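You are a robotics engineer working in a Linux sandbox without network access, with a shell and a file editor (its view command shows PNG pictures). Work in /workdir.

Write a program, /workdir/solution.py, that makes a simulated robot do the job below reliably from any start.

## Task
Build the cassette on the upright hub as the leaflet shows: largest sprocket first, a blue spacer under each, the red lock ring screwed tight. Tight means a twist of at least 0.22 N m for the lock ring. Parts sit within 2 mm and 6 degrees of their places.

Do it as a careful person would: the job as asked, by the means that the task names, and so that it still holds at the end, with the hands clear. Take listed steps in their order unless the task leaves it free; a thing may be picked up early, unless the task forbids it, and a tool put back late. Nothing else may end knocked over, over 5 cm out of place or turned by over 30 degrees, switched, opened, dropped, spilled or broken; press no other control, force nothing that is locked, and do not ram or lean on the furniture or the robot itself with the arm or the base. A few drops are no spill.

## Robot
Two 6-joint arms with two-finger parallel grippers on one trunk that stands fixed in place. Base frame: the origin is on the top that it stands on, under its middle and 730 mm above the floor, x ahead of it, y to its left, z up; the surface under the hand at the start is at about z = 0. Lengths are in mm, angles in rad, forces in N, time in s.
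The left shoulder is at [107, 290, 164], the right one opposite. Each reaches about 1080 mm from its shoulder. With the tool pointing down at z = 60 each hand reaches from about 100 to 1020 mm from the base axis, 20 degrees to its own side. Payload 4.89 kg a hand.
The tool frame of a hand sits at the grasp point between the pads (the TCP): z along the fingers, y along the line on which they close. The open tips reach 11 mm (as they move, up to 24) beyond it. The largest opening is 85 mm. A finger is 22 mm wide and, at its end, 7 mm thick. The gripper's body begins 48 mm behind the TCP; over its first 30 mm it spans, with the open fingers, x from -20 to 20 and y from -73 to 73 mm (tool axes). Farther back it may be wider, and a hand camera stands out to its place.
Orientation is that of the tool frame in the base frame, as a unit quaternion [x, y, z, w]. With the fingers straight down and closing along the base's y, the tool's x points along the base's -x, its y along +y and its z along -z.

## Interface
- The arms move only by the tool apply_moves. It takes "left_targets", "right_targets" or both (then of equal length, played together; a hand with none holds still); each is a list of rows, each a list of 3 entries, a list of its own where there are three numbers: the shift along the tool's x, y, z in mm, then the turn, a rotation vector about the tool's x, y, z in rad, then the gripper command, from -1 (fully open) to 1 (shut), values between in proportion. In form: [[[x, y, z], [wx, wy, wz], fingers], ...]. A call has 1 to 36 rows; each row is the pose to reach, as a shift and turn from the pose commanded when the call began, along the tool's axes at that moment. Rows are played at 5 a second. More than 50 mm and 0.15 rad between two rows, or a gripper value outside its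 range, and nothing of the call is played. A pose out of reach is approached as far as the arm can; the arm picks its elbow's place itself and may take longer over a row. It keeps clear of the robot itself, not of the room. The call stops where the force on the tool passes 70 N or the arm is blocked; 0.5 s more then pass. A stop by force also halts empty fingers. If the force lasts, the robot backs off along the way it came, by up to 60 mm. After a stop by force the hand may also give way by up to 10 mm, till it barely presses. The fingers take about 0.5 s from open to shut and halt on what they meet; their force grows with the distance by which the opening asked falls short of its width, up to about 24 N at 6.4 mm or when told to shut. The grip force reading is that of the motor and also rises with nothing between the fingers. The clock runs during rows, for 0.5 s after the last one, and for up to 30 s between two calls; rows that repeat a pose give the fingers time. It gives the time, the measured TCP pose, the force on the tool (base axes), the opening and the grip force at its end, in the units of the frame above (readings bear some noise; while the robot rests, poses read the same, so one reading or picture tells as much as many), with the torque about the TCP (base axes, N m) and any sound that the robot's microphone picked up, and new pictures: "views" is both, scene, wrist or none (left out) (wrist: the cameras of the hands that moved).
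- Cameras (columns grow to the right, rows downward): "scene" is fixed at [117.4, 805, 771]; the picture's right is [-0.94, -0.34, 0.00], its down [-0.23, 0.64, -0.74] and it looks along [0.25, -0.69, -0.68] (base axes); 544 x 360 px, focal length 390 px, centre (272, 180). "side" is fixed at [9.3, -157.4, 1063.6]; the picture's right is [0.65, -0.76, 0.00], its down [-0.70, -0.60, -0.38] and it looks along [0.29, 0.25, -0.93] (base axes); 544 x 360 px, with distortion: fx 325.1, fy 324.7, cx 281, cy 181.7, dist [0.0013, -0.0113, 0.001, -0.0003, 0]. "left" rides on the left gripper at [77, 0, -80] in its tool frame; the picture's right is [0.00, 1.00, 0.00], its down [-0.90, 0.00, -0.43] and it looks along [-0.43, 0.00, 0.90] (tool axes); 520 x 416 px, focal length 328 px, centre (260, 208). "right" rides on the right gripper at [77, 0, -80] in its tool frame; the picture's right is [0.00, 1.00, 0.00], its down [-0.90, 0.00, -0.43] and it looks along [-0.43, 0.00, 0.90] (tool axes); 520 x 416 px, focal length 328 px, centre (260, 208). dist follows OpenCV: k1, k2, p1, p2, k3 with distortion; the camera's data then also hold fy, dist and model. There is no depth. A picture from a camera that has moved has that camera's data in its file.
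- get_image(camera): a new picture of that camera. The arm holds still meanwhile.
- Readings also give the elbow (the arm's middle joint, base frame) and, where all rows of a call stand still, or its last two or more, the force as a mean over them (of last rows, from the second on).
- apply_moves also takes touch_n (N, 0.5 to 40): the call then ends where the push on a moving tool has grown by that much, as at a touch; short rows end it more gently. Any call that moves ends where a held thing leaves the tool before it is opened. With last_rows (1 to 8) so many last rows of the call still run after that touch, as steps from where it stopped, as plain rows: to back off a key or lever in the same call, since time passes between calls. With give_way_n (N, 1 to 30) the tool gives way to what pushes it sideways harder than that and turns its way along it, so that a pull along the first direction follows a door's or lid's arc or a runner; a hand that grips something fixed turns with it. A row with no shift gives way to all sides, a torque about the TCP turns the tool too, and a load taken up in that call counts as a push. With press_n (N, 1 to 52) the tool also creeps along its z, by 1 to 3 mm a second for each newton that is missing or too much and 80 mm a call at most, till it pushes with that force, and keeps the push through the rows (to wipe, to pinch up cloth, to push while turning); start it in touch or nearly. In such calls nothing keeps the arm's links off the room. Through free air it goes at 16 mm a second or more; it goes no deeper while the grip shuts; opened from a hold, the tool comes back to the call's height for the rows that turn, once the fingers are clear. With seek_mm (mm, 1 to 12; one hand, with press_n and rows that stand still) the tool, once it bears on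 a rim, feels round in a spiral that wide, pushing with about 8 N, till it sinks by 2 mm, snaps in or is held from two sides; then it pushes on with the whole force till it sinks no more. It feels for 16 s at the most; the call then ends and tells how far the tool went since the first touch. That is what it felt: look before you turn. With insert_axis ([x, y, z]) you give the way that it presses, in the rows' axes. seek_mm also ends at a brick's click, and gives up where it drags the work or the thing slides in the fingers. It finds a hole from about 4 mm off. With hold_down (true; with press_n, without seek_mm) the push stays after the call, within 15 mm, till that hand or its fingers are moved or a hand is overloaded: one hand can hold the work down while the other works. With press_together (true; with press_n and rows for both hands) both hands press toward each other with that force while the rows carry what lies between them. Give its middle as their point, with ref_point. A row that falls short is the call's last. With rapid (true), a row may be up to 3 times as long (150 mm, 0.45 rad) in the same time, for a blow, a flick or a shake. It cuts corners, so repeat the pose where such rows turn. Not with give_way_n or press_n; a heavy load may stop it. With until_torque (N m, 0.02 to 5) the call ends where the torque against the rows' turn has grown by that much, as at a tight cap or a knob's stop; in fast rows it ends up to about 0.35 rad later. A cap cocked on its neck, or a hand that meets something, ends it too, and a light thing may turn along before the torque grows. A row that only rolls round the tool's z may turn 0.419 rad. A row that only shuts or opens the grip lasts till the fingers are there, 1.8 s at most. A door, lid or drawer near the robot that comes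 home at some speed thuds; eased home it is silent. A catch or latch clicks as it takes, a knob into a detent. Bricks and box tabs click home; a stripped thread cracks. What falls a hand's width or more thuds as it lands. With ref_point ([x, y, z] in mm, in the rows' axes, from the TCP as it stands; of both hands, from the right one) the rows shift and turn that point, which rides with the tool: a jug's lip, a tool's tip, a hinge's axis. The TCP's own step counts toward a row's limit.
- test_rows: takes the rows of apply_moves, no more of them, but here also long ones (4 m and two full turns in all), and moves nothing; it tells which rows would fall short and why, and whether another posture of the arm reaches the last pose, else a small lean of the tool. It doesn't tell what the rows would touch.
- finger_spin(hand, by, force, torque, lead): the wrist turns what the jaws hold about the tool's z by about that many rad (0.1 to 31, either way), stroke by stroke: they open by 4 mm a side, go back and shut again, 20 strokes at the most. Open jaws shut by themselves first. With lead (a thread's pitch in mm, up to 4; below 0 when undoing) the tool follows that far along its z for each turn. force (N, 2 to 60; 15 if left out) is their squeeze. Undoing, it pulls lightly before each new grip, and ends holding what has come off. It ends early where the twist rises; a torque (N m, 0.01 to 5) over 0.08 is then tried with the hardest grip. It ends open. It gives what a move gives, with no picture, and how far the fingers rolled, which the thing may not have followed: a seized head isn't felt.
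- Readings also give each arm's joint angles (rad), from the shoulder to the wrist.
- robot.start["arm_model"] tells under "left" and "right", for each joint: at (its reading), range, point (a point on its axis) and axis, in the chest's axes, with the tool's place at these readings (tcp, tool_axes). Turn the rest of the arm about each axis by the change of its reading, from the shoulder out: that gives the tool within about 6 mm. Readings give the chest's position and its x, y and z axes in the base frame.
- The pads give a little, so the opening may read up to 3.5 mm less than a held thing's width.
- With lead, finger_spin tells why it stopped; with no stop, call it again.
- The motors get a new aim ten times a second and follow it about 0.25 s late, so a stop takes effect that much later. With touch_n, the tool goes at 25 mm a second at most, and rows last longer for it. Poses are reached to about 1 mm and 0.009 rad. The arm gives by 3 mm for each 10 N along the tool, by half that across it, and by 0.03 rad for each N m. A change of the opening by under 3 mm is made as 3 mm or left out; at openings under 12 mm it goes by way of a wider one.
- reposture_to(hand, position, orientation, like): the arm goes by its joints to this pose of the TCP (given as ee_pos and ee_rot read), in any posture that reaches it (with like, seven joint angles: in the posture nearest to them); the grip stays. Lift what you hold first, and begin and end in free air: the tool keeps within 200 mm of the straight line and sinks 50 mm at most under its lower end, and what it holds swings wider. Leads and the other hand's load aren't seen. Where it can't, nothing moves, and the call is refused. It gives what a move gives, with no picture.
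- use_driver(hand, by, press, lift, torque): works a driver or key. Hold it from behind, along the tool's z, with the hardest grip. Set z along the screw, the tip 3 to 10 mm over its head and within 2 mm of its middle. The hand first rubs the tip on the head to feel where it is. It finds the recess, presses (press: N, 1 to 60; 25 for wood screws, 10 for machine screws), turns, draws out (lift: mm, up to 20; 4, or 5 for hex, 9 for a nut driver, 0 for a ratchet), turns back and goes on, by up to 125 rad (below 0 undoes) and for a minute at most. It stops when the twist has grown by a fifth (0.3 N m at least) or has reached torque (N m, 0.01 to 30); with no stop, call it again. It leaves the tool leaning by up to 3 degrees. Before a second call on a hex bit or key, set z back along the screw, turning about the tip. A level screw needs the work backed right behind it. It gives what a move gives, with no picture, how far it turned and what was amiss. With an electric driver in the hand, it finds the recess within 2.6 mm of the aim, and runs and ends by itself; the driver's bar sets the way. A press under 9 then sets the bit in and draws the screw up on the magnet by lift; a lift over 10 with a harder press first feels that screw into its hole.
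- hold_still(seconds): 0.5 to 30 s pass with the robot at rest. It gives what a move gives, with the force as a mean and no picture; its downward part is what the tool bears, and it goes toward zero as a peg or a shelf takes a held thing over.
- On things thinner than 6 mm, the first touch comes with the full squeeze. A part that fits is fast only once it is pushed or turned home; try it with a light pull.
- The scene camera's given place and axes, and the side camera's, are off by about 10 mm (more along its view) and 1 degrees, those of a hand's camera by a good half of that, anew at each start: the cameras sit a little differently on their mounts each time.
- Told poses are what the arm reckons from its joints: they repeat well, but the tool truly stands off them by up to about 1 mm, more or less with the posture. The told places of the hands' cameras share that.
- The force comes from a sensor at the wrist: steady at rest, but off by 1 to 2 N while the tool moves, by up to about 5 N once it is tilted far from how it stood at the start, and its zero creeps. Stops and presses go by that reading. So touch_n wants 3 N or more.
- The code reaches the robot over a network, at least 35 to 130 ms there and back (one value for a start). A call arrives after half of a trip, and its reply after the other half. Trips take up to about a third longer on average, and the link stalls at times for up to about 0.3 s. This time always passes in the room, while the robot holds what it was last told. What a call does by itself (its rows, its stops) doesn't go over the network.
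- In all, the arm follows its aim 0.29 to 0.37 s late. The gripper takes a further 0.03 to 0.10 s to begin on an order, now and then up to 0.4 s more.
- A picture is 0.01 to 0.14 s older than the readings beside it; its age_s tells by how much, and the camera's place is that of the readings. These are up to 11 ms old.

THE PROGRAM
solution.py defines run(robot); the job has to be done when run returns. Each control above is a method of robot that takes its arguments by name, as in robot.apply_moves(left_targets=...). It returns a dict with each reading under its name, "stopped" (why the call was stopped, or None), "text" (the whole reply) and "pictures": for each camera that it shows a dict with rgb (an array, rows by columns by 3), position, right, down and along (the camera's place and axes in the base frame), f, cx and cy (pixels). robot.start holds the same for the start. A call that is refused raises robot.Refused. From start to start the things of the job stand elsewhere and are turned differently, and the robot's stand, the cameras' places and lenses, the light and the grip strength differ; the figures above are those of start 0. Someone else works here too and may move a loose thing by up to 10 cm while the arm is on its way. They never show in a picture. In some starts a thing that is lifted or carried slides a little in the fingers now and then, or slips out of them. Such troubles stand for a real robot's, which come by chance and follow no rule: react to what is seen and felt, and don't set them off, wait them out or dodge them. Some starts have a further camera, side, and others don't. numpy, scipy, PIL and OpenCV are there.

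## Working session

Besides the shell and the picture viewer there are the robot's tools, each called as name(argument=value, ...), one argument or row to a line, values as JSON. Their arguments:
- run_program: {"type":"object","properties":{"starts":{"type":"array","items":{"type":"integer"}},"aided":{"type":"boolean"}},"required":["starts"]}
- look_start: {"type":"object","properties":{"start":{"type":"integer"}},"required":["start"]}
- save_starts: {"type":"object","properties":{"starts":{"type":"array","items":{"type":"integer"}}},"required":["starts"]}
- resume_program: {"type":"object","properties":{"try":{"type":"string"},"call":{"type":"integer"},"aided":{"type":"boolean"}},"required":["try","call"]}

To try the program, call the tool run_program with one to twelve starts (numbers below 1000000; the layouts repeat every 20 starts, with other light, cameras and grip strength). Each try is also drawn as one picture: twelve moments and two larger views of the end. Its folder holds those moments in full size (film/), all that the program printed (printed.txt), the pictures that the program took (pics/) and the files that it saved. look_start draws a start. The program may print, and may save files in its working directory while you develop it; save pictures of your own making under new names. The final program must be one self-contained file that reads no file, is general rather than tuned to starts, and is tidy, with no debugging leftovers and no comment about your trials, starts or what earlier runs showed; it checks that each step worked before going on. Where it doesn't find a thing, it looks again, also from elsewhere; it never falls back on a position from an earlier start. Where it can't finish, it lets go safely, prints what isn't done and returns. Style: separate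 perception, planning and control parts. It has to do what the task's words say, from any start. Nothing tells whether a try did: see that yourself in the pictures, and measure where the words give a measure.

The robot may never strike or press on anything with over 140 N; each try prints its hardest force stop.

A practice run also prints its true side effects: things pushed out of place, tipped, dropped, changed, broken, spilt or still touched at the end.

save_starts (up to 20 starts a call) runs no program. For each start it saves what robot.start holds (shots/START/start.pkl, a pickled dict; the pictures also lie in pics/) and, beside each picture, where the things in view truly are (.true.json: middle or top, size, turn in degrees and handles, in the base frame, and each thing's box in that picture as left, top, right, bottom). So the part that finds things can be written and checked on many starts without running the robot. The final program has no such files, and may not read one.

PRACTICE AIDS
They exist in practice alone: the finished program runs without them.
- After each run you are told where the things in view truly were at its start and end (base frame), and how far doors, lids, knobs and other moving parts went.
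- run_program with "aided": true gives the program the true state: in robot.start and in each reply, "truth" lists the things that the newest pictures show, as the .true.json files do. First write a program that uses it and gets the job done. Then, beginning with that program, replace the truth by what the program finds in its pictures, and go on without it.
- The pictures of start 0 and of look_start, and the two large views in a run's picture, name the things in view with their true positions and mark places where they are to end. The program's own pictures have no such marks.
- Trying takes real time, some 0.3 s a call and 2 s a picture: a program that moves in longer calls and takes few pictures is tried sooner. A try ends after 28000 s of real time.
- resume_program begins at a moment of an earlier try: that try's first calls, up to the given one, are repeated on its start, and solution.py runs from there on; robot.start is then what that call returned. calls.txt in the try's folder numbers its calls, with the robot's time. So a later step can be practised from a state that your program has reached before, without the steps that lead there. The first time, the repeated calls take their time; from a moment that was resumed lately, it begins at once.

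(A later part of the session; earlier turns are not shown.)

```bash
cd /workdir; cat src/50_job.py
```

```text
class Job:
    """The steps of the job. Each one checks its result, and raises Trouble if that is wrong."""

    def __init__(self, robot):
        self.arms = {side: Arm(robot, side) for side in SIDES}
        self.arm = self.arms['right']
        self.hub = None
        self.posts = []  # Their places, in the hub's frame.
        self.loose = []  # The kinds and poses of the parts that are known to lie about.
        self.done = 0  # How many parts of the stack are in their places.
        self.held = None  # The pose of the part in the fingers, in the tool frame.
        self.upturned = False  # Whether the lock ring, as the hand takes it, has its threaded end up.
        self.attempt = 0  # How many attempts at the present part have gone before.
        self.visited = []  # The poses at which the present part has been gone for.
        self.failed = []  # The tool poses in which the fingers missed it.

    @property
    def part(self):
        return UPTURNED_RING if self.upturned else STACK[min(self.done, len(STACK) - 1)]

    @property
    def seat(self):
        return SEATS[min(self.done, len(STACK) - 1)]

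    # ----- moving about

    def rise(self):
        """Lift the hand straight out of the work, then to where it can cross."""
        arm = self.arm
        crossing = arm.aim.at_height(self.hub.p[2] + CROSSING)
        if arm.aim.p[2] > crossing.p[2] - 5:
            return
        if apart(arm.aim, self.hub) < 40:
            if self.held is not None:  # A part that is jammed must not take the hub along.
                arm.move(arm.aim.shifted(UP * 4))
                arm.move(arm.aim.at_height(max(arm.aim.p[2], crossing.p[2] - 30)), stride=4, touch_n=9)
            arm.move(crossing, stride=10)
        else:
            lifted = arm.aim.shifted(UP * 15)
            arm.move(*line(arm.aim, lifted, stride=5), overhead(arm.aim, self.hub), stride=30)

    def park(self):
        self.rise()
        self.arm.move(parking(self.hub, self.arm.side))

    def use(self, arm):
        """Work with this arm from now on. The other one leaves the middle first."""
        if arm is not self.arm:
            self.park()
        self.arm, self.hub = arm, self.hub.at_height(arm.rim_height)

    # ----- getting to know the work place

    def prepare(self):
        for arm in self.arms.values():
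            arm.asked = FULL_OPENING
            arm.move(arm.aim.at_height(max(arm.aim.p[2], 330)), eye_at([370, SIDES[arm.side] * 330, 380]))
        self.locate_hub()
        for side in ('right', 'left'):
            self.use(self.arms[side])
            self.calibrate()
            self.survey(side)
        self.posts = [self.hub.inverse().apply(pose.p) for part, pose in self.loose
                      if part is not LOCK_RING and abs(pose.p[2] - part.height - POST_SEAT) < 5]

    def locate_hub(self):
        """Find the hub from high up. Its plate looks the same after half a turn, so the nearer turn is taken."""
        lookouts = ([eye_at([*self.hub.p[:2], 400])] if self.hub else []) + hub_lookouts()
        for lookout in lookouts:
            hub = find_hub(self.arm.look()) if self.arm.go_if_possible(lookout) else None
            if hub and self.hub:
                hub = Pose.level(hub.at_height(self.hub.p[2]).p, self.hub.yaw + wrap(hub.yaw - self.hub.yaw, np.pi))
            if hub:
                self.hub = hub
                return
        raise Trouble('the hub is not to be seen')

    def calibrate(self):
        """Learn how the arm's camera is mounted, and with it the hub's exact pose. Touch settles the height."""
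        arm = self.arm
        for _ in range(3):
            views = [arm.look() for lookout in mount_lookouts(self.hub) if arm.go_if_possible(lookout)]
            result = fit_mount(views, self.hub, 2) if len(views) > 3 else None
            felt = result and self.feel_axle(result[0])
            result = felt and fit_mount(views, felt, 0)
            self.rise()
            arm.asked = FULL_OPENING
            if result:
                self.hub, arm.mount = result
                arm.rim_height = self.hub.p[2]
                return
            self.locate_hub()
        raise Trouble(f'the pictures of the {arm.side} camera do not fit the hub')

    def feel_axle(self, hub):
        """The hub at the height at which the shut fingers meet the tip of its axle. None if they don't."""
        arm, level = self.arm, TIP_LEVEL + tip_reach(0)
        arm.asked = 0
        arm.move(hand_at(hub.p + UP * CROSSING))
        arm.try_move(hand_at(hub.p + UP * (level + 6)), stride=6, touch_n=6)
        free = arm.force[2]
        arm.try_move(hand_at(hub.at_height(min(hub.p[2], BOARD_TOP + HUB_HEIGHT)).p + UP * (level - 3)), stride=1.5)
        trace('felt', round(arm.pose.p[2] - level, 2), arm.force)  # DEV
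        return hub.at_height(arm.pose.p[2] - level) if arm.force[2] - free > 2.5 else None

    def survey(self, side, wide=False):
        """Look over one side of the hub for the parts that are still to go on, and note where they lie."""
        self.use(self.arms[side])
        self.rise()
        self.arm.asked = FULL_OPENING
        lookouts = part_lookouts(self.hub, side, wide, self.attempt)
        views = [self.arm.look() for lookout in lookouts if self.arm.go_if_possible(lookout)]
        found = find_parts(views, list(dict.fromkeys(STACK[self.done:])))
        self.loose = found + [(part, pose) for part, pose in self.loose
                              if self.side_of(pose) != side and all(apart(pose, other) > 15 for _, other in found)]
        trace('survey', side, wide, *[f'{part.name[:2]}{np.round(pose.p).astype(int)}' for part, pose in found])  # DEV

    def side_of(self, pose):
        return 'left' if pose.p[1] > self.hub.p[1] else 'right'

    def look_for_part(self):
        """Take a part of the present kind off the list of loose ones, after looking for it if need be.

        The one nearest the robot goes first. A place that has twice been gone to in vain is the last resort.
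        """
        sides = ['right', 'left'] if self.part.teeth else ['left', 'right']
        for search in [None, *product(sides, [False]), *product(sides, [True])]:
            if search:
                self.survey(*search)
            choices = sorted((sum(apart(pose, other) < 25 for other in self.visited), pose.p[0], k)
                             for k, (kind, pose) in enumerate(self.loose) if kind is self.part)
            if choices and choices[0][0] < 2:
                break
        if not choices:
            raise Trouble(f'no {self.part.name} is to be seen')
        self.visited.append(self.loose.pop(choices[0][-1])[1])
        return self.visited[-1]

    def look_on_hub(self):
        """Look at the hub with the empty hand. Returns the view, and the present part's pose if it is there."""
        arm, part = self.arm, self.part
        arm.move(arm.aim.at_height(max(arm.aim.p[2], self.hub.p[2] + 42)),
                 hand_at(self.hub.p + UP * 45, hand_yaw(arm.aim)), stride=15)
        view = arm.look()
        self.track_hub([view])
        pose = see_on_hub(view, part, self.hub, STACK_TOP - 4.5 if part is LOCK_RING else self.seat)
        if pose and part.teeth and abs(wrap(pose.yaw - self.hub.yaw)) > 0.06:
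            pose = keyed(view, part, pose)
        return view, pose

    def track_hub(self, views):
        hub = see_hub(views, self.hub)
        if hub is None:
            raise Trouble('the hub is not where it was')
        self.hub = hub

    # ----- picking up and putting down

    def choose_grip(self, pose, arms):
        """Go over to the first of the arms that reaches both the part and the hub. Returns its best pose on the part."""
        part, hub = self.part, self.hub
        holds = grips(part, pose, hub, self.seat, obstacles(hub, self.posts, self.loose), self.failed)
        for arm, hold in product(arms, holds):
            self.use(arm)
            tool, placed = pose @ hold, placing(part, hold.inverse(), hub).shifted(UP * self.seat) @ hold
            if arm.can_reach(overhead(tool, hub), tool.shifted(UP * 25), tool,
                             overhead(tool, hub), overhead(placed, hub), placed):
                return tool
        raise Trouble(f'the {part.name} lies out of reach')

    def fetch(self):
        """Pick up a part of the present kind. Where the fingers miss it, they try at another angle."""
        pose = self.look_for_part()
        arms = sorted(self.arms.values(), key=lambda arm: arm.side != self.side_of(pose))
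        for _ in range(12):
            tool = self.choose_grip(pose, arms)
            self.rise()
            self.arm.asked = FULL_OPENING
            self.arm.move(overhead(tool, self.hub))
            pose, tool = self.close_in(pose)
            if self.grasp(pose, tool):
                return
            print(f'The fingers missed the {self.part.name}.')
            self.let_go()
        raise Trouble(f'the fingers keep missing the {self.part.name}')

    def close_in(self, pose):
        """Measure the part from above and again from close by. Returns its pose and the tool's pose to grip it."""
        views = [self.arm.look()]
        pose = see_nearby(views[0], self.part, pose)
        for _ in range(4):
            if pose and self.part in (LOCK_RING, UPTURNED_RING):
                self.upturned, pose = see_side_up(views, pose)
            pose = pose and see_lying(views, self.part, pose)
            if pose is None:
                break
            tool = self.choose_grip(pose, [self.arm])
            if len(views) > 1 and np.linalg.norm(self.arm.aim.step_to(tool)[3:]) < 0.3:
                return pose, tool
            self.approach(pose, tool)
            views = [views[0], self.arm.look()]
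        raise Trouble(f'the {self.part.name} is not where it was')

    def approach(self, pose, tool):
        self.rise()
        self.arm.asked = self.part.width + 14
        self.arm.move(overhead(tool, self.hub))
        if not self.arm.try_move(tool.shifted(pose.R[:, 2] * 24), touch_n=6):
            self.failed.append(tool)
            raise Trouble(f'something is in the way to the {self.part.name}')

    def grasp(self, pose, tool):
        """Go down round the part, or till the finger tips touch what it lies on, grip it and lift it.

        The fingers first close to a light touch. Only a deep grip gets the full squeeze: from a shallow one
        the pads would ride over the part. Returns whether the part is held.
        """
        arm, part = self.arm, self.part
        trace('pick', part.name, ps(pose), 'hand', round(np.degrees(hand_yaw(tool))), round(np.pi - tool.tilt, 2))  # DEV
        arm.asked = part.width + 6.5
        arm.try_move(tool.shifted(pose.R[:, 2] * 12), tool, stride=4, touch_n=5)
        arm.set_opening(part.width - 0.3)
        held = arm.pose.inverse() @ pose
        bite = overhang(part, held) + part.height
        arm.set_opening(part.width - (7 if bite > 3.8 else 3.8))
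        trace('grip', arm.opening, 'bite', round(bite, 1), arm.force, np.round(tool.step_to(arm.pose)[:3], 1))  # DEV
        if not arm.holds(part):
            self.failed.append(tool)
            return False
        self.held = held
        self.rise()
        return True

    def let_go(self):
        """Open the fingers and draw them back a little, so that they no longer bear on anything."""
        self.held, self.upturned = None, False
        self.arm.set_opening(self.part.width + 10)
        self.arm.try_move(self.arm.aim.shifted(UP * 8), stride=4)

    def set_down(self):
        """Lay the held part on a free spot of the board."""
        spot = free_spot(self.hub, obstacles(self.hub, self.posts, self.loose))
        place = placing(self.part, self.held, Pose.level(spot + UP * self.part.height, self.hub.yaw))
        tool = place @ self.held.inverse()
        self.rise()
        self.arm.move(overhead(tool, self.hub))
        self.arm.try_move(tool.shifted(UP * 30), tool, stride=8, touch_n=5)
        self.let_go()

    # ----- putting on

    def carrying(self, underside):
        """The tool pose that has the held part over the hub, its underside at this height above the rim."""
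        place = placing(self.part, self.held, self.hub).shifted(UP * (underside + self.part.height))
        return place @ self.held.inverse()

    def underside(self):
        return (self.arm.pose @ self.held).p[2] - self.part.height - self.hub.p[2]

    def line_up(self):
        """Bring the part just over the axle. On the way the camera gets a free view of the hub."""
        arm, views = self.arm, []
        arm.move(self.carrying(36).shifted(55 * heading(hand_yaw(self.carrying(0)))))
        self.measure(views)
        arm.move(self.carrying(26))
        arm.move(self.carrying(TIP_LEVEL + 7), stride=6, touch_n=6)
        self.measure(views)

    def measure(self, views):
        """Add a view, and measure in it both the held part and the hub."""
        views.append(self.arm.look())
        held = see_held(views[-1], self.part, self.held) if self.arm.holds(self.part) else None
        if held is None:
            raise BadGrip(f'the {self.part.name} is not in the fingers as it was')
        self.held = held
        trace('held', ps(FINGERS_DOWN @ held))  # DEV
        self.track_hub(views)

    def slide_on(self, radius):
        """Work the part past the hub's rim and the ends of its splines, and down as far as the fingers can go."""
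        arm, part, hold = self.arm, self.part, self.held.inverse()
        frame = placing(part, self.held, self.hub).shifted(UP * part.height)
        end = self.seat + max(overhang(part, self.held) - (SPACER.height if part.teeth else 0), 0)
        past = max(SPLINE_TOP - 4, end)
        heights = np.linspace(2.4, past, max(int((2.4 - past) / 0.25), 6))
        tilts = 0.07 * np.clip((heights - past) / 2, 0, 1)
        arm.move(frame.shifted(UP * max(4, past)) @ hold, stride=4, touch_n=5)
        arm.follow([pose @ hold for pose in circling(frame, heights, radius, tilts)])
        trace('entry', round(self.underside(), 1), 'of', round(past, 1), arm.force, arm.twist)  # DEV
        if past > end and arm.force[2] < 5 and not arm.reading['stopped']:
            frame = frame.shifted(arm.force * [1, 1, 0] / SIDE_STIFFNESS)
            heights = np.linspace(past, end, int(past - end) + 5)
            arm.follow([pose @ hold for pose in circling(frame, heights, 0.5)], touch_n=12)
            trace('down', round(self.underside(), 1), 'of', round(end, 1), arm.force, arm.twist)  # DEV
        if self.underside() > end + 2 or not arm.holds(part):
            raise Trouble(f'the {part.name} did not go down')

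    def start_thread(self):
        """Lower the lock ring gently till it bears on its thread."""
        self.arm.move(self.carrying(THREAD_START + 4), stride=4, touch_n=5)
        self.arm.try_move(self.carrying(THREAD_START - 2.5), stride=0.5, touch_n=4)
        trace('ring down', round(self.underside(), 1), self.arm.force)  # DEV

    def put_on(self, on_hub=False):
        """Get the present part into its place, whatever goes amiss on the way. on_hub: it may be there already."""
        part, entries, self.visited, self.failed = self.part, 0, [], []
        for self.attempt in range(14):
            try:
                if on_hub:
                    _, pose = self.look_on_hub()
                    if pose and is_seated(part, self.hub.inverse() @ pose, self.seat):
                        self.done += 1
                        return
                    on_hub = pose is not None
                    if on_hub:
                        self.regrip(pose)
                if self.held is None:
                    self.fetch()
                if self.upturned:
                    self.turn_over()
                on_hub = False
                self.line_up()
                entries += 1
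                if part is LOCK_RING:
                    self.start_thread()
                else:
                    self.slide_on(min(0.5 + 0.3 * entries, 1.7))
                self.let_go()
                on_hub = True
            except Trouble as trouble:
                on_hub = self.regroup(trouble) or on_hub
        raise Trouble(f'the {part.name} would not go on')

    def regrip(self, pose):
        """Lift the present part off the hub, where it sits badly."""
        print(f'The {self.part.name} is not in its place.')
        tool = self.choose_grip(pose, [self.arm])
        self.approach(pose, tool)
        if not self.grasp(pose, tool):
            raise Trouble(f'the fingers missed the {self.part.name}')

    def regroup(self, trouble):
        """Get clear after a mishap, and find the hub anew. Returns whether the part may have fallen on the hub."""
        print(f'Trying again: {trouble}.')
        trace('TROUBLE', trouble)  # DEV
        arm = self.arm
        lost = self.held is not None and not arm.holds(self.part)
        try:
            if not arm.holds(self.part):
                self.let_go()
            elif isinstance(trouble, BadGrip):
                self.set_down()
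            self.rise()
        except Trouble:
            self.let_go()
            self.rise()
            lost = True
        if self.held is None:
            self.loose = []
        self.locate_hub()
        return lost

    # ----- the lock ring

    def turn_over(self):
        """Pass the upturned lock ring to the other hand, which takes it from the opposite side."""
        giver, taker = sorted(self.arms.values(), key=lambda arm: arm is not self.arm)
        giving, taking = handover(self.hub, giver.side, self.held)
        taker.asked = LOCK_RING.width + 14
        try:
            taker.move(taking.nudged([0, 0, -130, 0, 0, 0]))
            giver.move(giver.aim.at_height(giving.p[2]), giving)
            taker.move(taking.nudged([0, 0, -30, 0, 0, 0]), stride=15)
            taker.move(taking, stride=4, touch_n=6)
            taker.set_opening(LOCK_RING.width - 7)
            trace('taken', taker.opening, taker.force, giver.force)  # DEV
            if not taker.holds(LOCK_RING):
                raise Trouble('the other hand missed the lock ring')
            giver, taker = taker, giver
            self.arm, self.hub = giver, self.hub.at_height(giver.rim_height)
            self.held, self.upturned = ring_hold().inverse(), False
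        finally:
            taker.set_opening(LOCK_RING.width + 14)
            taker.move(taker.aim.nudged([0, 0, -130, 0, 0, 0]), parking(self.hub, taker.side), stride=20)
        self.arm.move(hand_at(self.arm.aim.p))

    def look_at_ring(self):
        """The height of the lock ring's top over the rim, and whether the sprocket under it is in its place."""
        view, ring = self.look_on_hub()
        if ring is None:
            raise Trouble('the lock ring is not on the hub')
        sprocket = see_under_ring(view, ring, self.hub)
        seated = sprocket and is_seated(SPROCKETS[-1], self.hub.inverse() @ sprocket, SEATS[-2], slack=1.4)
        return ring.p[2] - self.hub.p[2], bool(seated)

    def turn_ring(self, top, turns):
        """Turn the lock ring by its head, clear of the sprocket. Returns whether the twist rose to TIGHT."""
        self.arm.asked = LOCK_RING.width + 10
        self.arm.move(Pose.level(self.hub.p + UP * top) @ ring_hold(), stride=5, touch_n=5)
        options = dict(torque=TIGHT, lead=THREAD_PITCH) if turns > 0 else dict(force=40, lead=-THREAD_PITCH)
        text = self.arm.spin(LOCK_RING, by=turns * 2 * np.pi, **options)
        trace('spin', round(top, 1), [l for l in text.split('\n') if not l.startswith(('left', 'right', 'chest', 'clock', 'truth'))])  # DEV
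        return 'rose to the torque' in text

    def tighten(self):
        """Screw the lock ring down till it is felt to be tight, and see that it lies on the top sprocket."""
        tight = False
        for _ in range(7):
            top, seated = self.look_at_ring()
            if not seated:
                raise BadStack('the top sprocket has shifted under the lock ring')
            if tight and top > STACK_TOP + KNURL_HEIGHT + 1.8:
                raise BadStack('the lock ring jams before it is down')
            if tight:
                return
            tight = self.turn_ring(top, 3)
        raise BadStack('the lock ring does not get tight')

    def take_ring_off(self):
        """Unscrew the lock ring and lay it down."""
        for _ in range(5):
            top, _ = self.look_at_ring()
            self.turn_ring(top, -3)
            if self.arm.holds(LOCK_RING):
                self.held = ring_hold().inverse()
                self.set_down()
                self.rise()
                self.done = len(STACK) - 2
                return
        raise Trouble('the lock ring does not come off')

    # ----- the whole job

    def build(self):
        self.prepare()
        for attempt in range(4):
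            while self.done < len(STACK):
                self.put_on(on_hub=attempt > 0)
            try:
                self.tighten()
                return
            except BadStack as trouble:
                print(f'Taking the lock ring off again: {trouble}.')
                trace('TROUBLE', trouble)  # DEV
                self.take_ring_off()
            except Trouble as trouble:
                self.regroup(trouble)
                self.done -= 1
        raise Trouble('the lock ring would not go on properly')

    def withdraw(self):
        """Lay down what is still held, and take the hand out of the work."""
        if self.held is not None and self.arm.holds(self.part):
            self.set_down()
        if self.hub:
            self.let_go()
            self.park()

    def report(self):
        missing = [part.name for part in STACK[self.done:]]
        return (f"not on the hub: {', '.join(missing)}; " if missing else '') + 'the lock ring is not known to be tight'


def run(robot):
    job = Job(robot)
    setup(job)  # DEV
    try:
        job.build()
        print('The cassette is built and the lock ring is tight.')
    except (Trouble, robot.Refused) as trouble:
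        print(f'Not done ({trouble}): {job.report()}.')
    try:
        job.withdraw()
    except (Trouble, robot.Refused) as trouble:
        print(f'The hand could not be taken clear: {trouble}.')
    finish(job)  # DEV
```

```bash
cd /workdir; cat src/20_percep.py
```

```text
# ======================================================================================
# Perception
# ======================================================================================

# Mixes of the logarithms of red, green and blue. The tints don't change with light or shade.
TINTS = {'light': (1 / 3, 1 / 3, 1 / 3), 'blue': (-1, 0, 1), 'green': (-1, 1, 0), 'red': (1, -1, 0)}
GRAZING = 0.22  # The sine of the lowest angle from which a flat thing's outline still tells its pose.


def logarithm(colours):
    return np.log(colours + 8)


class View:
    """One picture of a hand's camera. mount is how the camera sits off its told place."""

    def __init__(self, picture, opening, mount=IDENTITY, offset=0.0):
        axes = np.stack([picture['right'], picture['down'], picture['along']], 1)
        self.told = Pose(np.array(picture['position'], float) - offset, Rotation.from_matrix(axes).as_matrix())
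        self.tool = self.told @ self.camera_in_tool().inverse()
        self.focal = float(picture['f'])
        self.centre = np.array([picture['cx'], picture['cy']], float)
        self.opening = opening
        self.rgb = np.asarray(picture['rgb'])
        self.smooth = gaussian_filter(self.rgb.astype(np.float32), (0.6, 0.6, 0))
        self.set_mount(mount)

    @staticmethod
    def camera_in_tool():
        s, c = np.sin(CAMERA_LEAN), np.cos(CAMERA_LEAN)
        return Pose(CAMERA_PLACE, np.array([[0, -c, -s], [1, 0, 0], [0, -s, c]]))

    def set_mount(self, mount):
        self.camera = self.told @ mount
        self.hidden = np.zeros(self.rgb.shape[:2], np.uint8)
        self._hide_fingers()

    def project(self, points, camera=None):
        camera = camera or self.camera
        local = (np.asarray(points) - camera.p) @ camera.R
        return self.centre + self.focal * local[..., :2] / np.maximum(local[..., 2:], 1.0)

    def on_level(self, pixel, z):
        """The point at height z that shows at this pixel."""
        ray = self.camera.R @ np.r_[(np.asarray(pixel) - self.centre) / self.focal, 1.0]
        return self.camera.p + ray * (z - self.camera.p[2]) / ray[2]

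    def sample(self, pixels):
        """Colours at these pixels; nan outside the picture and on the hand's own fingers."""
        where = [pixels[..., 1] - 0.5, pixels[..., 0] - 0.5]
        colours = np.stack([map_coordinates(self.smooth[..., k], where, order=1, cval=np.nan) for k in range(3)], -1)
        colours[map_coordinates(self.hidden, where, order=0) > 0] = np.nan
        return colours

    def hide(self, corners):
        """Leave out of the picture what lies behind the convex body with these corners."""
        pixels = np.round(self.project(corners) - 0.5).astype(np.int32)
        cv2.fillConvexPoly(self.hidden, cv2.convexHull(pixels), 1)

    def _hide_fingers(self):
        half, tip = self.opening / 2, tip_reach(self.opening)
        boxes = [(12, half - 0.5, half + 9, tip - 42, tip + 1), (12, half + 4, half + 16, tip - 50, tip - 6),
                 (19, min(half, 25), 78, -60, tip - 36)]
        for wide, inner, outer, back, front in boxes:
            for side in (-1, 1):
                self.hide(self.tool.apply(list(product((-wide, wide), (side * inner, side * outer), (back, front)))))


@dataclass
class Contour:
    """Edge points of a thing in its own frame, with level normals that point out of the material.

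    The tint falls by at least contrast along the normal (no tint: any change will do). A wall of the given depth
    hangs below the points; where it faces the camera, its lower edge is the outline.
    With far_only, the points whose wall faces the camera are left out.
    """
    points: np.ndarray
    normals: np.ndarray
    tint: str
    contrast: float
    wall: float = 0.0
    rounding: float = 0.0
    far_only: bool = False

    def seen_from(self, eye):
        """The points of the outline that show from the eye, and their normals."""
        sight = eye - self.points
        slope = np.arctan2(np.sum(sight * self.normals, 1), sight[:, 2])
        facing = slope > 0
        drop = np.where(facing, self.wall - self.rounding, self.rounding) + self.rounding * np.sin(slope)
        points = self.points - np.outer(drop, UP) - self.normals * (self.rounding * (1 - np.cos(slope)))[:, None]
        keep = ~(facing & self.far_only) & (eye[2] > GRAZING * np.linalg.norm(eye))
        hole = -np.sum(self.points * self.normals, 1)
        keep &= (hole < 0) | (2 * hole * np.abs(np.tan(slope)) * eye[2] ** 2 >= self.wall * eye[:2] @ eye[:2])
        return points[keep], self.normals[keep]


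def circle(radius, z, tint, contrast, inward=False, count=72, **options):
    out = heading(np.arange(count) * 2 * np.pi / count)
    return Contour(out * radius + UP * z, -out if inward else out, tint, contrast, **options)


def locate_edges(view, contour, pose, reach):
    """Look up to reach pixels across the contour for its edge.

    Returns the model points, where each was found, the normals in the picture, and whether
    each could be seen and was found.
    """
    points, normals = contour.seen_from(pose.inverse().apply(view.camera.p))
    pixels = view.project(pose.apply(points))
    along = view.project(pose.apply(points + 0.1 * np.cross(UP, normals))) - pixels
    outward = view.project(pose.apply(points + 0.1 * normals)) - pixels
    across = along[:, ::-1] * [-1, 1] / (np.linalg.norm(along, axis=1, keepdims=True) + 1e-9)
    across *= np.where(np.sum(across * outward, 1) < 0, -1, 1)[:, None]
    offsets = np.arange(-reach - 2.25, reach + 2.26, 0.25)
    colours = view.sample(pixels[:, None] + across[:, None] * offsets[:, None])
    change, offsets = colours[:, :-8] - colours[:, 8:], offsets[4:-4]
    ratio = logarithm(colours[:, :-8]) - logarithm(colours[:, 8:])
    fall = ratio @ TINTS[contour.tint] if contour.tint else np.linalg.norm(ratio, axis=2)
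    visible = ~np.isnan(fall[:, len(offsets) // 2])
    here = fall[:, 5:-5]
    peak = (here >= fall[:, 4:-6]) & (here > fall[:, 6:-4]) & (here > contour.contrast)
    merit = np.sqrt(np.where(peak, here, 0)) * np.exp(-0.5 * (offsets[5:-5] / reach) ** 2)
    row, best = np.arange(len(points))[:, None], merit.argmax(1)[:, None] + 5
    # Logarithms pull a blurred edge toward its dark side, so the plain colours give its place.
    near = best + np.arange(-5, 6)
    steepness = np.nan_to_num(np.sum(change[row, near] * change[row, best], 2))
    weight = np.maximum(steepness - 0.7 * steepness.max(1, keepdims=True), 0) + 1e-9
    shift = np.sum(weight * offsets[near], 1) / weight.sum(1)
    return points, pixels + across * shift[:, None], across, visible, visible & peak.any(1)


@dataclass
class Fit:
    """A fitted pose, and for each view and contour how many points were in sight and on an edge."""
    pose: Pose
    visible: np.ndarray
    matched: np.ndarray

    def share(self, contours=slice(None), views=slice(None)):
        return float(np.sum(self.matched[views, contours]) / max(np.sum(self.visible[views, contours]), 20))


def edge_errors(view, pose, points, pixels, across):
    """How many pixels the points lie off their edges, and the slopes of that for a nudge of model or camera."""
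    local = view.camera.inverse().apply(pose.apply(points))
    depth = np.maximum(local[:, 2:], 1.0)
    errors = np.sum((view.centre + view.focal * local[:, :2] / depth - pixels) * across, 1)
    slope = np.c_[across, -np.sum(across * local[:, :2] / depth, 1)] * view.focal / depth
    in_model = slope @ view.camera.R.T @ pose.R
    return errors, np.c_[in_model, np.cross(points, in_model), -slope, -np.cross(local, slope)]


def fit_contours(views, contours, start, freedom, reaches=(5, 3, 2, 1.5), mount=None):
    """Move a model till its contours lie on the edges in the views.

    freedom is how far each of the six coordinates (along the model's axes) may be off the start.
    With a mount, the camera's mount is fitted too, from that one on.
    """
    freedom = np.r_[freedom, np.repeat([10.0, 0.03], 3) * (mount is not None)]
    step, pose = np.zeros(12), start
    for reach in reaches:
        edges = [(view, locate_edges(view, contour, pose, reach)) for view in views for contour in contours]
        found = [(view, [column[edge[4]] for column in edge[:3]]) for view, edge in edges]
        for _ in range(5):
            errors, slopes = map(np.concatenate, zip(*(edge_errors(view, pose, *edge) for view, edge in found)))
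            slopes *= freedom
            weighted = slopes.T / (1 + (errors / max(0.5, reach / 3)) ** 2)
            step -= np.linalg.solve(weighted @ slopes + np.eye(12), weighted @ errors + step)
            pose = start.nudged((step * freedom)[:6])
            for view in views if mount is not None else ():
                view.camera = view.told @ mount.nudged((step * freedom)[6:])
    counts = [(edge[3].sum(), np.sum(edge[4] & (np.abs(edge_errors(view, pose, *edge[:3])[0]) < 0.9)))
              for view, edge in edges]
    return Fit(pose, *np.reshape(counts, (len(views), len(contours), 2)).transpose(2, 0, 1))


def plate_contour(axis):
    """The two sides of the plate that face along its x (0) or y (1) axis."""
    spread = np.arange(4 - PLATE_HALF[1 - axis], PLATE_HALF[1 - axis] - 3, 4)
    normals = np.repeat(heading([axis * np.pi / 2, (axis + 2) * np.pi / 2]), len(spread), 0)
    points = normals * PLATE_HALF[axis] + np.cross(UP, normals) * np.tile(spread, 2)[:, None]
    return Contour(points + UP * (PLATE_THICKNESS - HUB_HEIGHT), normals, 'green', 0.1, far_only=True)


PLATE = [plate_contour(0), plate_contour(1)]
FLANGE = circle(FLANGE_RADIUS, FLANGE_LEVEL, 'light', 0.12)
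AXLE = circle(AXLE_RADIUS, AXLE_LEVEL, 'light', 0.12, count=48)
TIP = circle(TIP_RADIUS, TIP_LEVEL, 'light', 0.12, count=48)
RIM = circle(RIM_RADIUS, 0, 'light', 0.12, inward=True)


def sprocket_contours(teeth):
    def outline(angle):
        phase = np.abs(wrap(angle * teeth / (2 * np.pi), 1))
        radii = pitch_radius(teeth) + np.interp(phase, np.linspace(0, 0.5, 11), TOOTH_OUTLINE)
        return heading(angle) * radii[:, None]

    angles = (np.arange(teeth)[:, None] + [0, .17, .22, .27, .32, .5, .68, .73, .78, .83]).ravel() * 2 * np.pi / teeth
    normals = np.cross(outline(angles + 0.25 / teeth) - outline(angles - 0.25 / teeth), UP)
    rim = Contour(outline(angles), normals / np.linalg.norm(normals, axis=1, keepdims=True), None, 0.08, far_only=True)
    angles = (np.arange(SPLINES)[:, None] + [-.1, 0, .1, .35, .45, .55, .65]).ravel() * 2 * np.pi / SPLINES
    radii = np.where(np.abs(wrap(angles, 2 * np.pi / SPLINES)) < NOTCH_WIDTH / 2, NOTCH_RADIUS, BORE_RADIUS)
    return [rim, Contour(heading(angles) * radii[:, None], -heading(angles), None, 0.08, far_only=True)]


def ring_contours(part, radius, wall, rounding, level=0.0):
    return [circle(radius, level, part.tint, 0.15, wall=wall, rounding=rounding),
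            circle(part.bore, 0, part.tint, 0.15, inward=True, wall=part.height, rounding=rounding)]


CONTOURS = {SPACER: ring_contours(SPACER, SPACER.radius, SPACER.height, 0.65),
            LOCK_RING: ring_contours(LOCK_RING, KNURL_RADIUS, KNURL_HEIGHT, 0.4),
            UPTURNED_RING: ring_contours(UPTURNED_RING, KNURL_RADIUS, KNURL_HEIGHT, 0.4, KNURL_HEIGHT - LOCK_RING.height),
            **{part: sprocket_contours(part.teeth) for part in SPROCKETS}}
```

```bash
cd /workdir; cat src/21_search.py; cat src/90_dev.py src/dev13.py src/dev14.py; cat tmp/ik.py; cat tmp/brief.sh
```

```text
class Plan:
    """A picture, redrawn as a map of the level plane at height z."""

    def __init__(self, view, z, step):
        self.step = step
        self.places = view.on_level(view.centre, z) + self.grid(320)
        self.logs = logarithm(view.sample(view.project(self.places)))
        self.seen = ~np.isnan(self.logs[..., 0])

    def grid(self, half):
        line = np.arange(-(half // self.step), half // self.step + 1) * self.step
        return np.stack(np.meshgrid(line, line, [0.0], indexing='ij'), -1)[:, :, 0]

    def tint(self, name):
        return np.nan_to_num(self.logs @ TINTS[name])

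    def mean(self, values, weights):
        """The weighted mean of the values around each place; nan where too little is in sight."""
        weights = weights[::-1, ::-1] / np.abs(weights).sum()
        cover = fftconvolve(self.seen.astype(float), np.abs(weights), 'same')
        return fftconvolve(1.0 * values, weights, 'same') / np.maximum(cover, 0.6) * np.where(cover > 0.6, 1, np.nan)

    def peaks(self, score, least, count):
        """Indices of the highest separate peaks."""
        score = np.nan_to_num(score, nan=-1)
        found = np.argwhere((score == maximum_filter(score, int(30 / self.step))) & (score > least))
        return sorted(map(tuple, found), key=lambda index: -score[index])[:count]

    def pose(self, index, yaw=0.0):
        return Pose.level(self.places[index], yaw)


def ring_guesses(plan, part):
    """Scores and poses where a ring of the part's colour stands out from what lies around it."""
    distance = np.linalg.norm(plan.grid(part.radius + 9), axis=-1)
    tint = plan.tint(part.tint)
    score = (plan.mean(tint, 1.0 * ((distance > 0.7 * part.bore) & (distance < part.radius + 1)))
             - plan.mean(tint, 1.0 * ((distance > part.radius + 3) & (distance < part.radius + 9))))
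    return [(score[index], [plan.pose(index)]) for index in plan.peaks(score, 0.12, 12 if part is SPACER else 3)]


def sprocket_guesses(plan, part):
    """Scores and poses where the picture ripples round a circle as the part's teeth do, lighter or darker."""
    around = plan.grid(part.radius + 2)
    band = 1.0 * (np.abs(np.linalg.norm(around, axis=-1) - pitch_radius(part.teeth) + 0.4) < 2.2)
    wave = band * np.exp(1j * part.teeth * np.arctan2(around[..., 1], around[..., 0]))
    guesses = []
    for tint in map(plan.tint, ('blue', 'light')):
        level = plan.mean(tint, band)
        ripple = plan.mean(tint, wave) - level * plan.mean(plan.seen, wave)
        score = np.abs(ripple) / np.sqrt(np.abs(plan.mean(tint ** 2, band) - level ** 2) + 0.03 ** 2)
        guesses += [(score[index], [plan.pose(index, np.angle(sign * ripple[index]) / part.teeth) for sign in (-1, 1)])
                    for index in plan.peaks(score, 0.25, 2)]
    return guesses


def part_guesses(plan, part):
    return sprocket_guesses(plan, part) if part.teeth else ring_guesses(plan, part)


def tilted(poses, angles, count=8):
    """The poses, and each of them tipped by each of the angles in count directions."""
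    return poses + [pose.nudged([0, 0, 0, *(angle * axis)]) for angle in angles for pose in poses
                    for axis in heading(np.arange(count) * 2 * np.pi / count)]


def fit_part(views, part, guesses, shift, tilt, reaches=(4, 2.5, 1.5), sure=0.85):
    """The best fit from any of the guesses. It stops at the first one that is sure."""
    best = None
    for guess in guesses:
        fit = fit_contours(views, CONTOURS[part], guess, [*shift, tilt, tilt, 0.1 if part.teeth else 0], reaches)
        if best is None or fit.share() > best.share():
            best = fit
        if best.share() > sure:
            break
    return best


def tooth_pattern(view, part, pose):
    """How alike, from 0 to 1, all of a sprocket's teeth differ in colour from the gaps beside them."""
    places = heading(np.arange(2 * part.teeth) * np.pi / part.teeth) * (pitch_radius(part.teeth) - 0.6)
    logs = logarithm(view.sample(view.project(pose.apply(places))))
    steps = logs[1::2] - (logs[::2] + np.roll(logs[::2], -1, 0)) / 2
    steps = steps[~np.isnan(steps[:, 0])]
    return np.linalg.norm(steps.mean(0)) / np.sqrt(np.sum(steps ** 2, 1).mean() + 1e-9) if len(steps) > 4 else 0


def confirm_part(views, view, part, guesses):
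    """The pose of a part guessed in one view, if two or more of the views show it lying low."""
    for angles in ((), (0.25, 0.5) if part.teeth else (0.4, 0.8)):
        fits = sorted((fit_part([view], part, [guess], (5, 5, 10), 0.2) for guess in tilted(guesses, angles)),
                      key=Fit.share, reverse=True)
        depths = [Pose(view.on_level(view.project(fit.pose.p), z), fit.pose.R)
                  for z in (26, 18, 10, 34, 2) for fit in fits[:4] if fit.share() > 0.5]
        fit = fit_part(views, part, depths, (5, 5, 5), 0.2)
        if fit and fit.share() > 0.58 and np.sum(fit.matched.sum(1) > 35) > 1 and -3 < fit.pose.p[2] < 50:
            if not part.teeth or tooth_pattern(view, part, fit.pose) > 0.65:
                return fit.pose
    return None


def find_parts(views, parts):
    """The loose parts of these kinds, each as its kind and pose. Of two guesses at one place the better counts."""
    guesses, found, tried = [], [], []
    for view in views:
        plan = Plan(view, POST_SEAT, 1.5)
        guesses += [(score, view, part, poses) for part in parts for score, poses in part_guesses(plan, part)]
    for _, view, part, poses in sorted(guesses, key=lambda guess: -guess[0]):
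        taken = [pose for kind, pose in found if kind.tint == part.tint and apart(pose, poses[0]) < 20]
        if not taken and sum(apart(pose, poses[0]) < 20 for pose in tried) < 4:
            tried.append(poses[0])
            pose = confirm_part(views, view, part, poses)
            if pose and not any(kind is part and apart(pose, other) < 10 for kind, other in found):
                found.append((part, pose))
    return found


def ripple(view, pose, radius, z=0.0):
    """For each colour, the mean and the ninefold ripple (as a complex number) round a circle about the pose."""
    angles = np.arange(180) * 2 * np.pi / 180
    logs = logarithm(view.sample(view.project(pose.apply(heading(angles) * radius + UP * z))))
    seen = ~np.isnan(logs[:, 0])
    waves = np.outer(angles[seen], [0, 1, 2, 3, SPLINES])
    terms = np.linalg.lstsq(np.c_[np.cos(waves), np.sin(waves)], logs[seen], rcond=None)[0]
    return terms[0], terms[4] + 1j * terms[9]


def keyed(view, part, pose):
    """A sprocket's pose, turned by whole teeth till its x axis runs through a notch of the bore."""
    mixed, wave = ripple(view, pose, (BORE_RADIUS + NOTCH_RADIUS) / 2)
    metal, _ = ripple(view, pose, NOTCH_RADIUS + 0.7)
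    phase = np.angle(wave @ (mixed - metal))
    gaps = np.arange(part.teeth) * 2 * np.pi / part.teeth
    return pose @ Pose.level([0, 0, 0], gaps[np.argmin(np.abs(wrap(SPLINES * gaps - phase)))])


def see_lying(views, part, pose):
    """The exact pose of a part that lies about at the given one. None if it isn't there."""
    view = views[-1]
    guesses = [pose] + [Pose(view.on_level(view.project(pose.p), pose.p[2] + rise), pose.R) for rise in (-7, 7)]
    fit = fit_part(views, part, guesses + tilted([pose], (0.25,))[1:], (5, 5, 3), 0.1, (8, 5, 2.5, 1.5))
    if fit.share(views=-1) < 0.6:
        return None
    if fit.pose.tilt < 0.07:
        fit = fit_part(views, part, [Pose.level(fit.pose.p, fit.pose.yaw)], (2, 2, 2), 0, (2.5, 1.5))
    return keyed(view, part, fit.pose) if part.teeth else fit.pose


def see_side_up(views, pose):
    """Whether the lock ring, which lies about at the given pose, is upturned, and its pose that way up."""
    places = [views[-1].on_level(views[-1].project(pose.p), pose.p[2] + rise) for rise in (0, -5, 5)]
    guesses = [Pose(place, axes) for place in places for axes in (pose.R, np.eye(3))] + tilted([pose], (0.3,))[1:]
    upright, upturned = (fit_part(views, part, guesses, (5, 5, 3), 0.1, (8, 5, 2.5, 1.5), sure=1)
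                         for part in (LOCK_RING, UPTURNED_RING))
    trace('side up', round(upright.share(), 2), round(upturned.share(), 2))  # DEV
    return (True, upturned.pose) if upturned.share() > upright.share() else (False, upright.pose)


def see_nearby(view, part, pose):
    """The pose of a part that lay at the given one, and may have been pushed a little since. None if it is gone."""
    found = see_lying([view], part, pose)
    if found is None:
        guesses = [guess for _, poses in part_guesses(Plan(view, pose.p[2], 1.0), part) for guess in poses
                   if apart(guess, pose) < 40]
        found = guesses and see_lying([view], part, fit_part([view], part, guesses, (5, 5, 3), 0.1).pose)
    return found or None


def see_held(view, part, held):
    """The part's pose in the tool frame, where it was last at held. None if it doesn't show."""
    slid = [held.shifted([x, 0, z]) for z in (0, 3, -3) for x in (0, 3, -3, 6, -6)]
    turned = [held.nudged([0, 0, 0, 0, 0, yaw]) for yaw in (0.1, -0.1) if part.teeth]
    tipped = [Pose(pose.p, turn([0, angle, 0]) @ pose.R) for angle in (0.15, -0.15, 0.35, -0.35) for pose in slid[:3]]
    fit = fit_part([view], part, [view.tool @ pose for pose in slid + turned + tipped], (3, 3, 0.3), 0.15, sure=0.78)
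    return view.tool.inverse() @ fit.pose if fit.share() > 0.5 else None


def see_on_hub(view, part, hub, seat):
    """The part's pose if it hangs anywhere on the hub from its seat up, or lies askew on the top. Else None."""
    levels = [hub.shifted(UP * (z + part.height)) for z in np.arange(seat, 5, 2.5)]
    askew = [hub.shifted(UP * (part.height + 1.5) + off) for off in [0, *(6 * heading(np.arange(6) * np.pi / 3))]]
    if part.teeth:
        askew = [pose @ Pose.level([0, 0, 0], k * 2 * np.pi / 3 / part.teeth) for pose in askew for k in range(3)]
    best = None
    for guesses, shift in ((levels[:1], 0.7), (tilted(levels, (0.12,), 4), 0.7), (tilted(askew, (0.3,), 4), 4)):
        fit = fit_part([view], part, guesses, (shift, shift, 3), 0.1)
        best = fit if best is None or fit.share() > best.share() + 0.03 else best
        trace('on hub', ps(hub.inverse() @ fit.pose), 'want', round(seat + part.height, 1), fit.visible, fit.matched)  # DEV
        if best.share() > (0.45 if part is SPACER else 0.75):
            break
    return best.pose if best.share() > (0.3 if part is SPACER else 0.6) else None


def see_under_ring(view, ring, hub):
    """The pose of the top sprocket, from its teeth that show round the lock ring. None if they don't."""
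    head = heading(np.arange(24) * np.pi / 12) * (LOCK_RING.radius + 0.5)
    view.hide(ring.apply(np.vstack([head, head - UP * KNURL_HEIGHT, head * 0.75 - UP * LOCK_RING.height])))
    fits = [fit_part([view], SPROCKETS[-1], [hub.nudged([x, y, STACK_TOP - 0.4, 0, 0, yaw])], (1, 1, 0.3), 0)
            for x, y, yaw in product((0, -2.5, 2.5), (0, -2.5, 2.5), (0, -0.12, 0.12, -0.24, 0.24))]
    fit = max(fits, key=lambda fit: fit.share() + 0.15 * (fit is fits[0]))
    trace('under', ps(hub.inverse() @ fit.pose), fit.visible, fit.matched)  # DEV
    return fit.pose if fit.share() > 0.5 else None


def find_hub(view):
    """The hub's pose, but for half a turn, from the outline of its green plate. None if it doesn't show."""
    plan = Plan(view, BOARD_TOP + PLATE_THICKNESS, 2.5)
    tint, guesses = plan.tint('green'), []
    for yaw in np.arange(0, np.pi, np.pi / 24):
        beyond = np.max(np.abs(plan.grid(105) @ turn(UP * yaw))[..., :2] - PLATE_HALF, -1)
        score = plan.mean(tint, 1.0 * (np.abs(beyond + 6) < 6)) - plan.mean(tint, 1.0 * (np.abs(beyond - 6) < 6))
        guesses += [(score[index], plan.pose(index, yaw)) for index in plan.peaks(score, 0.08, 1)]
    for _, guess in sorted(guesses, key=lambda item: -item[0])[:4]:
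        fit = fit_contours([view], PLATE, guess.at_height(BOARD_TOP + HUB_HEIGHT), [10, 10, 4, 0, 0, 0.2], (8, 5, 3, 2))
        if min(fit.share(0), fit.share(1)) > 0.5:
            return fit.pose
    return None


def see_hub(views, hub):
    """The exact pose of the hub, which stood at the given one. None if it doesn't stand there."""
    contours, freedom = [*PLATE, AXLE, TIP, RIM], [5, 5, 0, 0.01, 0.01, 0.1]
    starts = [hub, fit_contours(views, PLATE, hub, [8, 8, 0, 0, 0, 0.1], (12, 8, 5)).pose]
    fit = max((fit_contours(views, contours, start, freedom) for start in starts), key=Fit.share)
    trace('hub', ps(fit.pose), fit.visible.sum(0), fit.matched.sum(0))  # DEV
    if fit.share(slice(0, 2)) < 0.3 or np.sum(fit.matched[:, 2:4]) < 30:
        return None
    return Pose.level(fit.pose.p, fit.pose.yaw)


def fit_mount(views, hub, leeway):
    """The hub's pose and the camera's mount, from views of the bare hub, the first one from straight above.

    leeway is how far the hub's height may be off the given one.
    """
    def mount():
        return views[0].told.inverse() @ views[0].camera

    freedom = [10, 10, leeway, 0, 0, 0.2]
    fit = fit_contours(views, PLATE, hub, freedom, (20, 12, 8, 5, 3), mount())
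    fit = fit_contours(views, [*PLATE, FLANGE, AXLE, TIP, RIM], fit.pose, freedom, (4, 3, 2, 1.5, 1.5), mount())
    trace('mount', ps(fit.pose), round(fit.share(), 2), np.round(IDENTITY.step_to(mount()), 3))  # DEV
    if fit.share() < 0.4:
        return None
    gap_ahead = ripple(views[0], fit.pose, 16.8, -3)[1].mean().real > 0
    return Pose.level(fit.pose.p, fit.pose.yaw + np.pi * gap_ahead), mount()


# ---- dev
import pickle
np.set_printoptions(suppress=True,linewidth=200)
_S=dict(n=0,job=None)
def ps(P): return f'{np.round(P.p,1).tolist()} y{np.degrees(P.yaw):.1f} t{np.round(np.degrees(P.R[:2,2]),1).tolist()}'
def setup(job): _S['job']=job
def trace(*a):
    j=_S['job']; t=max(x.reading['clock'] for x in j.arms.values()) if j else 0
    open('trace.txt','a').write(' '.join([f'[{t:.0f} #{j.done if j else 0} v{_S["n"]}]']+[str(x) for x in a])+'\n')
def keep(view):
    _S['n']+=1; j=_S['job']
    extra=dict(side=j.arm.side,clock=max(x.reading['clock'] for x in j.arms.values()),loose=[(STACK.index(k),q.__dict__) for k,q in j.loose],done=j.done,seat=j.seat,hub=j.hub and j.hub.__dict__,held=j.held and j.held.__dict__) if j else None
    pickle.dump(dict(pic=dict(rgb=view.rgb,position=view.told.p,right=view.told.R[:,0],down=view.told.R[:,1],along=view.told.R[:,2],f=view.focal,cx=view.centre[0],cy=view.centre[1]),opening=view.opening,mount=(view.told.inverse()@view.camera).__dict__,extra=extra),open(f'v_{_S["n"]}.pkl','wb'))
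def finish(job):
    pickle.dump(dict(hub=job.hub.__dict__,posts=job.posts,held=job.held and job.held.__dict__,seat=job.seat,done=job.done,arms={s:dict(mount=a.mount.__dict__,aim=a.aim.__dict__,offsets=a.offsets,asked=a.asked,rim=a.rim_height) for s,a in job.arms.items()}),open('state.pkl','wb'))
_line_up=Job.line_up
def _dropping(self):
    if _S['drops']>0:
        _S['drops']-=1; arm=self.arm; rng=_S['rng']
        goal=self.carrying(36).shifted(55*heading(hand_yaw(self.carrying(0))))
        poses=line(arm.aim,goal,stride=35.0)[:36]; rows=arm._rows(poses); k=rng.integers(0,len(poses))
        for r in rows[f'{arm.side}_targets'][k:k+4]: r[2]=float(np.clip(1-2*(self.part.width+10)/FULL_OPENING,-1,1))
        arm.reading=arm.robot.apply_moves(**rows,views='none'); arm.aim=arm.pose
        trace('DROP',self.part.name,np.round(poses[k].p),arm.opening)
        arm.follow([arm.aim]*3)
    _line_up(self)
Job.line_up=_dropping
_put=Job.put_on
def _build(self):
    self.prepare()
    for k in range(6):
        _S['drops']=1; _put(self); trace('PLACED',self.done)
    self.done=len(STACK)-1
    def stop(self): raise KeyError
    Job.start_thread=stop; _S['drops']=2
    try: _put(self)
    except KeyError: trace('RING OK')
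Job.build=_build
_run=run
def run(robot):
    _S['rng']=np.random.default_rng(int(abs(robot.start['right_ee_pos'][0]*1000+robot.start['left_ee_pos'][1]*10)))
    _run(robot)
def _build(self):
    global ring_hold
    self.prepare(); self.done=len(STACK)-1
    self.fetch(); keep_hold=ring_hold
    for a in self.arms.values():
        g,t=handover(self.hub,self.arm.side,self.held)
        trace('reach',a.side,a.can_reach(a.aim.at_height(330),g) if a is self.arm else a.can_reach(t.nudged([0,0,-130,0,0,0]),t))
    ring_hold=lambda yaw=0.0: hand_at(UP*(tip_reach(40)-10),yaw)
    self.turn_over(); ring_hold=keep_hold; self.upturned=True
    self.arm.look(); self.set_down(); self.rise(); self.loose=[]
    def stop(self): raise KeyError
    Job.start_thread=stop
    try: self.put_on()
    except KeyError: trace('RING OK')
Job.build=_build
trace=lambda *a:None
exec(open('tmp/off.py').read())
d=pickle.load(open('shots/0/start.pkl','rb')); M=d['arm_model']; chest=np.array(d['chest position'])
def fk(side,q):
    m=M[side]; T=IDENTITY; pts=[]; axs=[]
    for k in (0,1,3,4,5,6):
        a,p=np.array(m['axis'][k]),np.array(m['point'][k])+chest; pts.append(T.apply(p)); axs.append(T.R@a)
        R=turn(a*(q[k]-m['at'][k])); T=T@Pose(p-R@p,R)
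    return T@Pose(np.array(m['tcp'])+chest,Rotation.from_matrix(np.array(m['tool_axes']).T).as_matrix()),np.array(pts),np.array(axs)
def ik(side,q,goal):
    q=q.copy()
    for _ in range(8):
        T,pts,axs=fk(side,q); e=np.r_[(goal.p-T.p)/300,Rotation.from_matrix(goal.R@T.R.T).as_rotvec()]
        if np.linalg.norm(e)<2e-3: return q,pts
        J=np.c_[np.cross(axs,T.p-pts)/300,axs].T; q[[0,1,3,4,5,6]]+=J.T@np.linalg.solve(J@J.T+1e-4*np.eye(6),e)
    return None,None
def path(side,q,stations):
    out=[]; P=[]
    for pose in line(fk(side,q)[0],*stations,stride=70,swing=.25):
        q,pts=ik(side,q,pose)
        if q is None: return None
        out.append(q); P.append(pts)
    return np.array(out),np.array(P)
def rate(side,r):
    if r is None: return -9,0,0
    q,P=r; lo,hi=np.array(M[side]['range']).T; m=np.minimum(q-lo,hi-q)[:,[0,1,3,4,5,6]].min()
    return round(min(np.abs(np.sin(q[:,5])).min(),m,np.abs(np.sin(q[:,3])).min()),2),round(P[:,3:,0].max()),round(P[:,3:,2].min())
if __name__=='__main__':
  hub=Pose.level([335,95,133]); Q={s:path(s,np.array(M[s]['at']),[parking(hub,s)])[0][-1] for s in SIDES}
  res=[]
  for x,y,z,h,e in product((260,330,400),(-60,20,100),(330,450),(-.5,-.25,0,.25,.5),(-.4,0,.4)):
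    F=Pose.level([x,y,z],h); rr=[]
    for s,sg in SIDES.items():
        t=F@Pose(np.zeros(3),turn([-sg*np.pi/2+e,0,0]))@FINGERS_DOWN
        rr.append(rate(s,path(s,Q[s],[t.nudged([0,0,-100,0,0,0]),t,hand_at(t.p)])))
        if rr[-1][0]<.2: break
    if len(rr)==2: res.append((min(rr[0][0],rr[1][0]),(x,y,z,h,e),rr))
  for r in sorted(res,reverse=True)[:16]: print(r)
#!/bin/bash
# brief.sh RUN : troubles and key lines of every start of a run
for d in runs/$1_*; do echo "== $d"; grep -E "TROUBLE|spin|felt|Error" $d/trace.txt | cut -c1-130; done
```

```bash
cd /workdir; ls runs | tail -8; cat runs/040_*/trace.txt | grep -v -E "mount|survey" | cut -c1-220 | tail -30
```

```text
038_start30
038_start31
038_start32
038_start33
038_start34
039_start30
040_start28
040_start30
[27 #0 v6] felt 132.97 [-1.3 -1.8  7.1]
[67 #0 v14] felt 132.77 [-1.6  0.9  7.7]
[92 #16 v18] side up 1.0 0.83
[100 #16 v19] side up 0.52 0.43
[28 #0 v6] felt 133.17 [-1.7 -1.4  8. ]
[70 #0 v14] felt 132.77 [-1.3  1.4  8.2]
[98 #16 v18] side up 0.98 0.85
[107 #16 v19] side up 0.96 0.66
[107 #16 v19] pick lock ring [318.1, 465.3, 20.6] y-0.3 t[0.0, 0.0] hand 45 0.0
[112 #16 v19] grip 39.6 bite 5.3 [ 0.2 -0.5  0.3] [ 0.3 -0.4  0.1]
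[115 #16 v19] reach left True
[115 #16 v19] reach right True
[125 #16 v19] stop right [370.5, -44.1, 328.8] y0.2 t[0.7, -57.3] [ 0.2  2.4 -3.3] None
```

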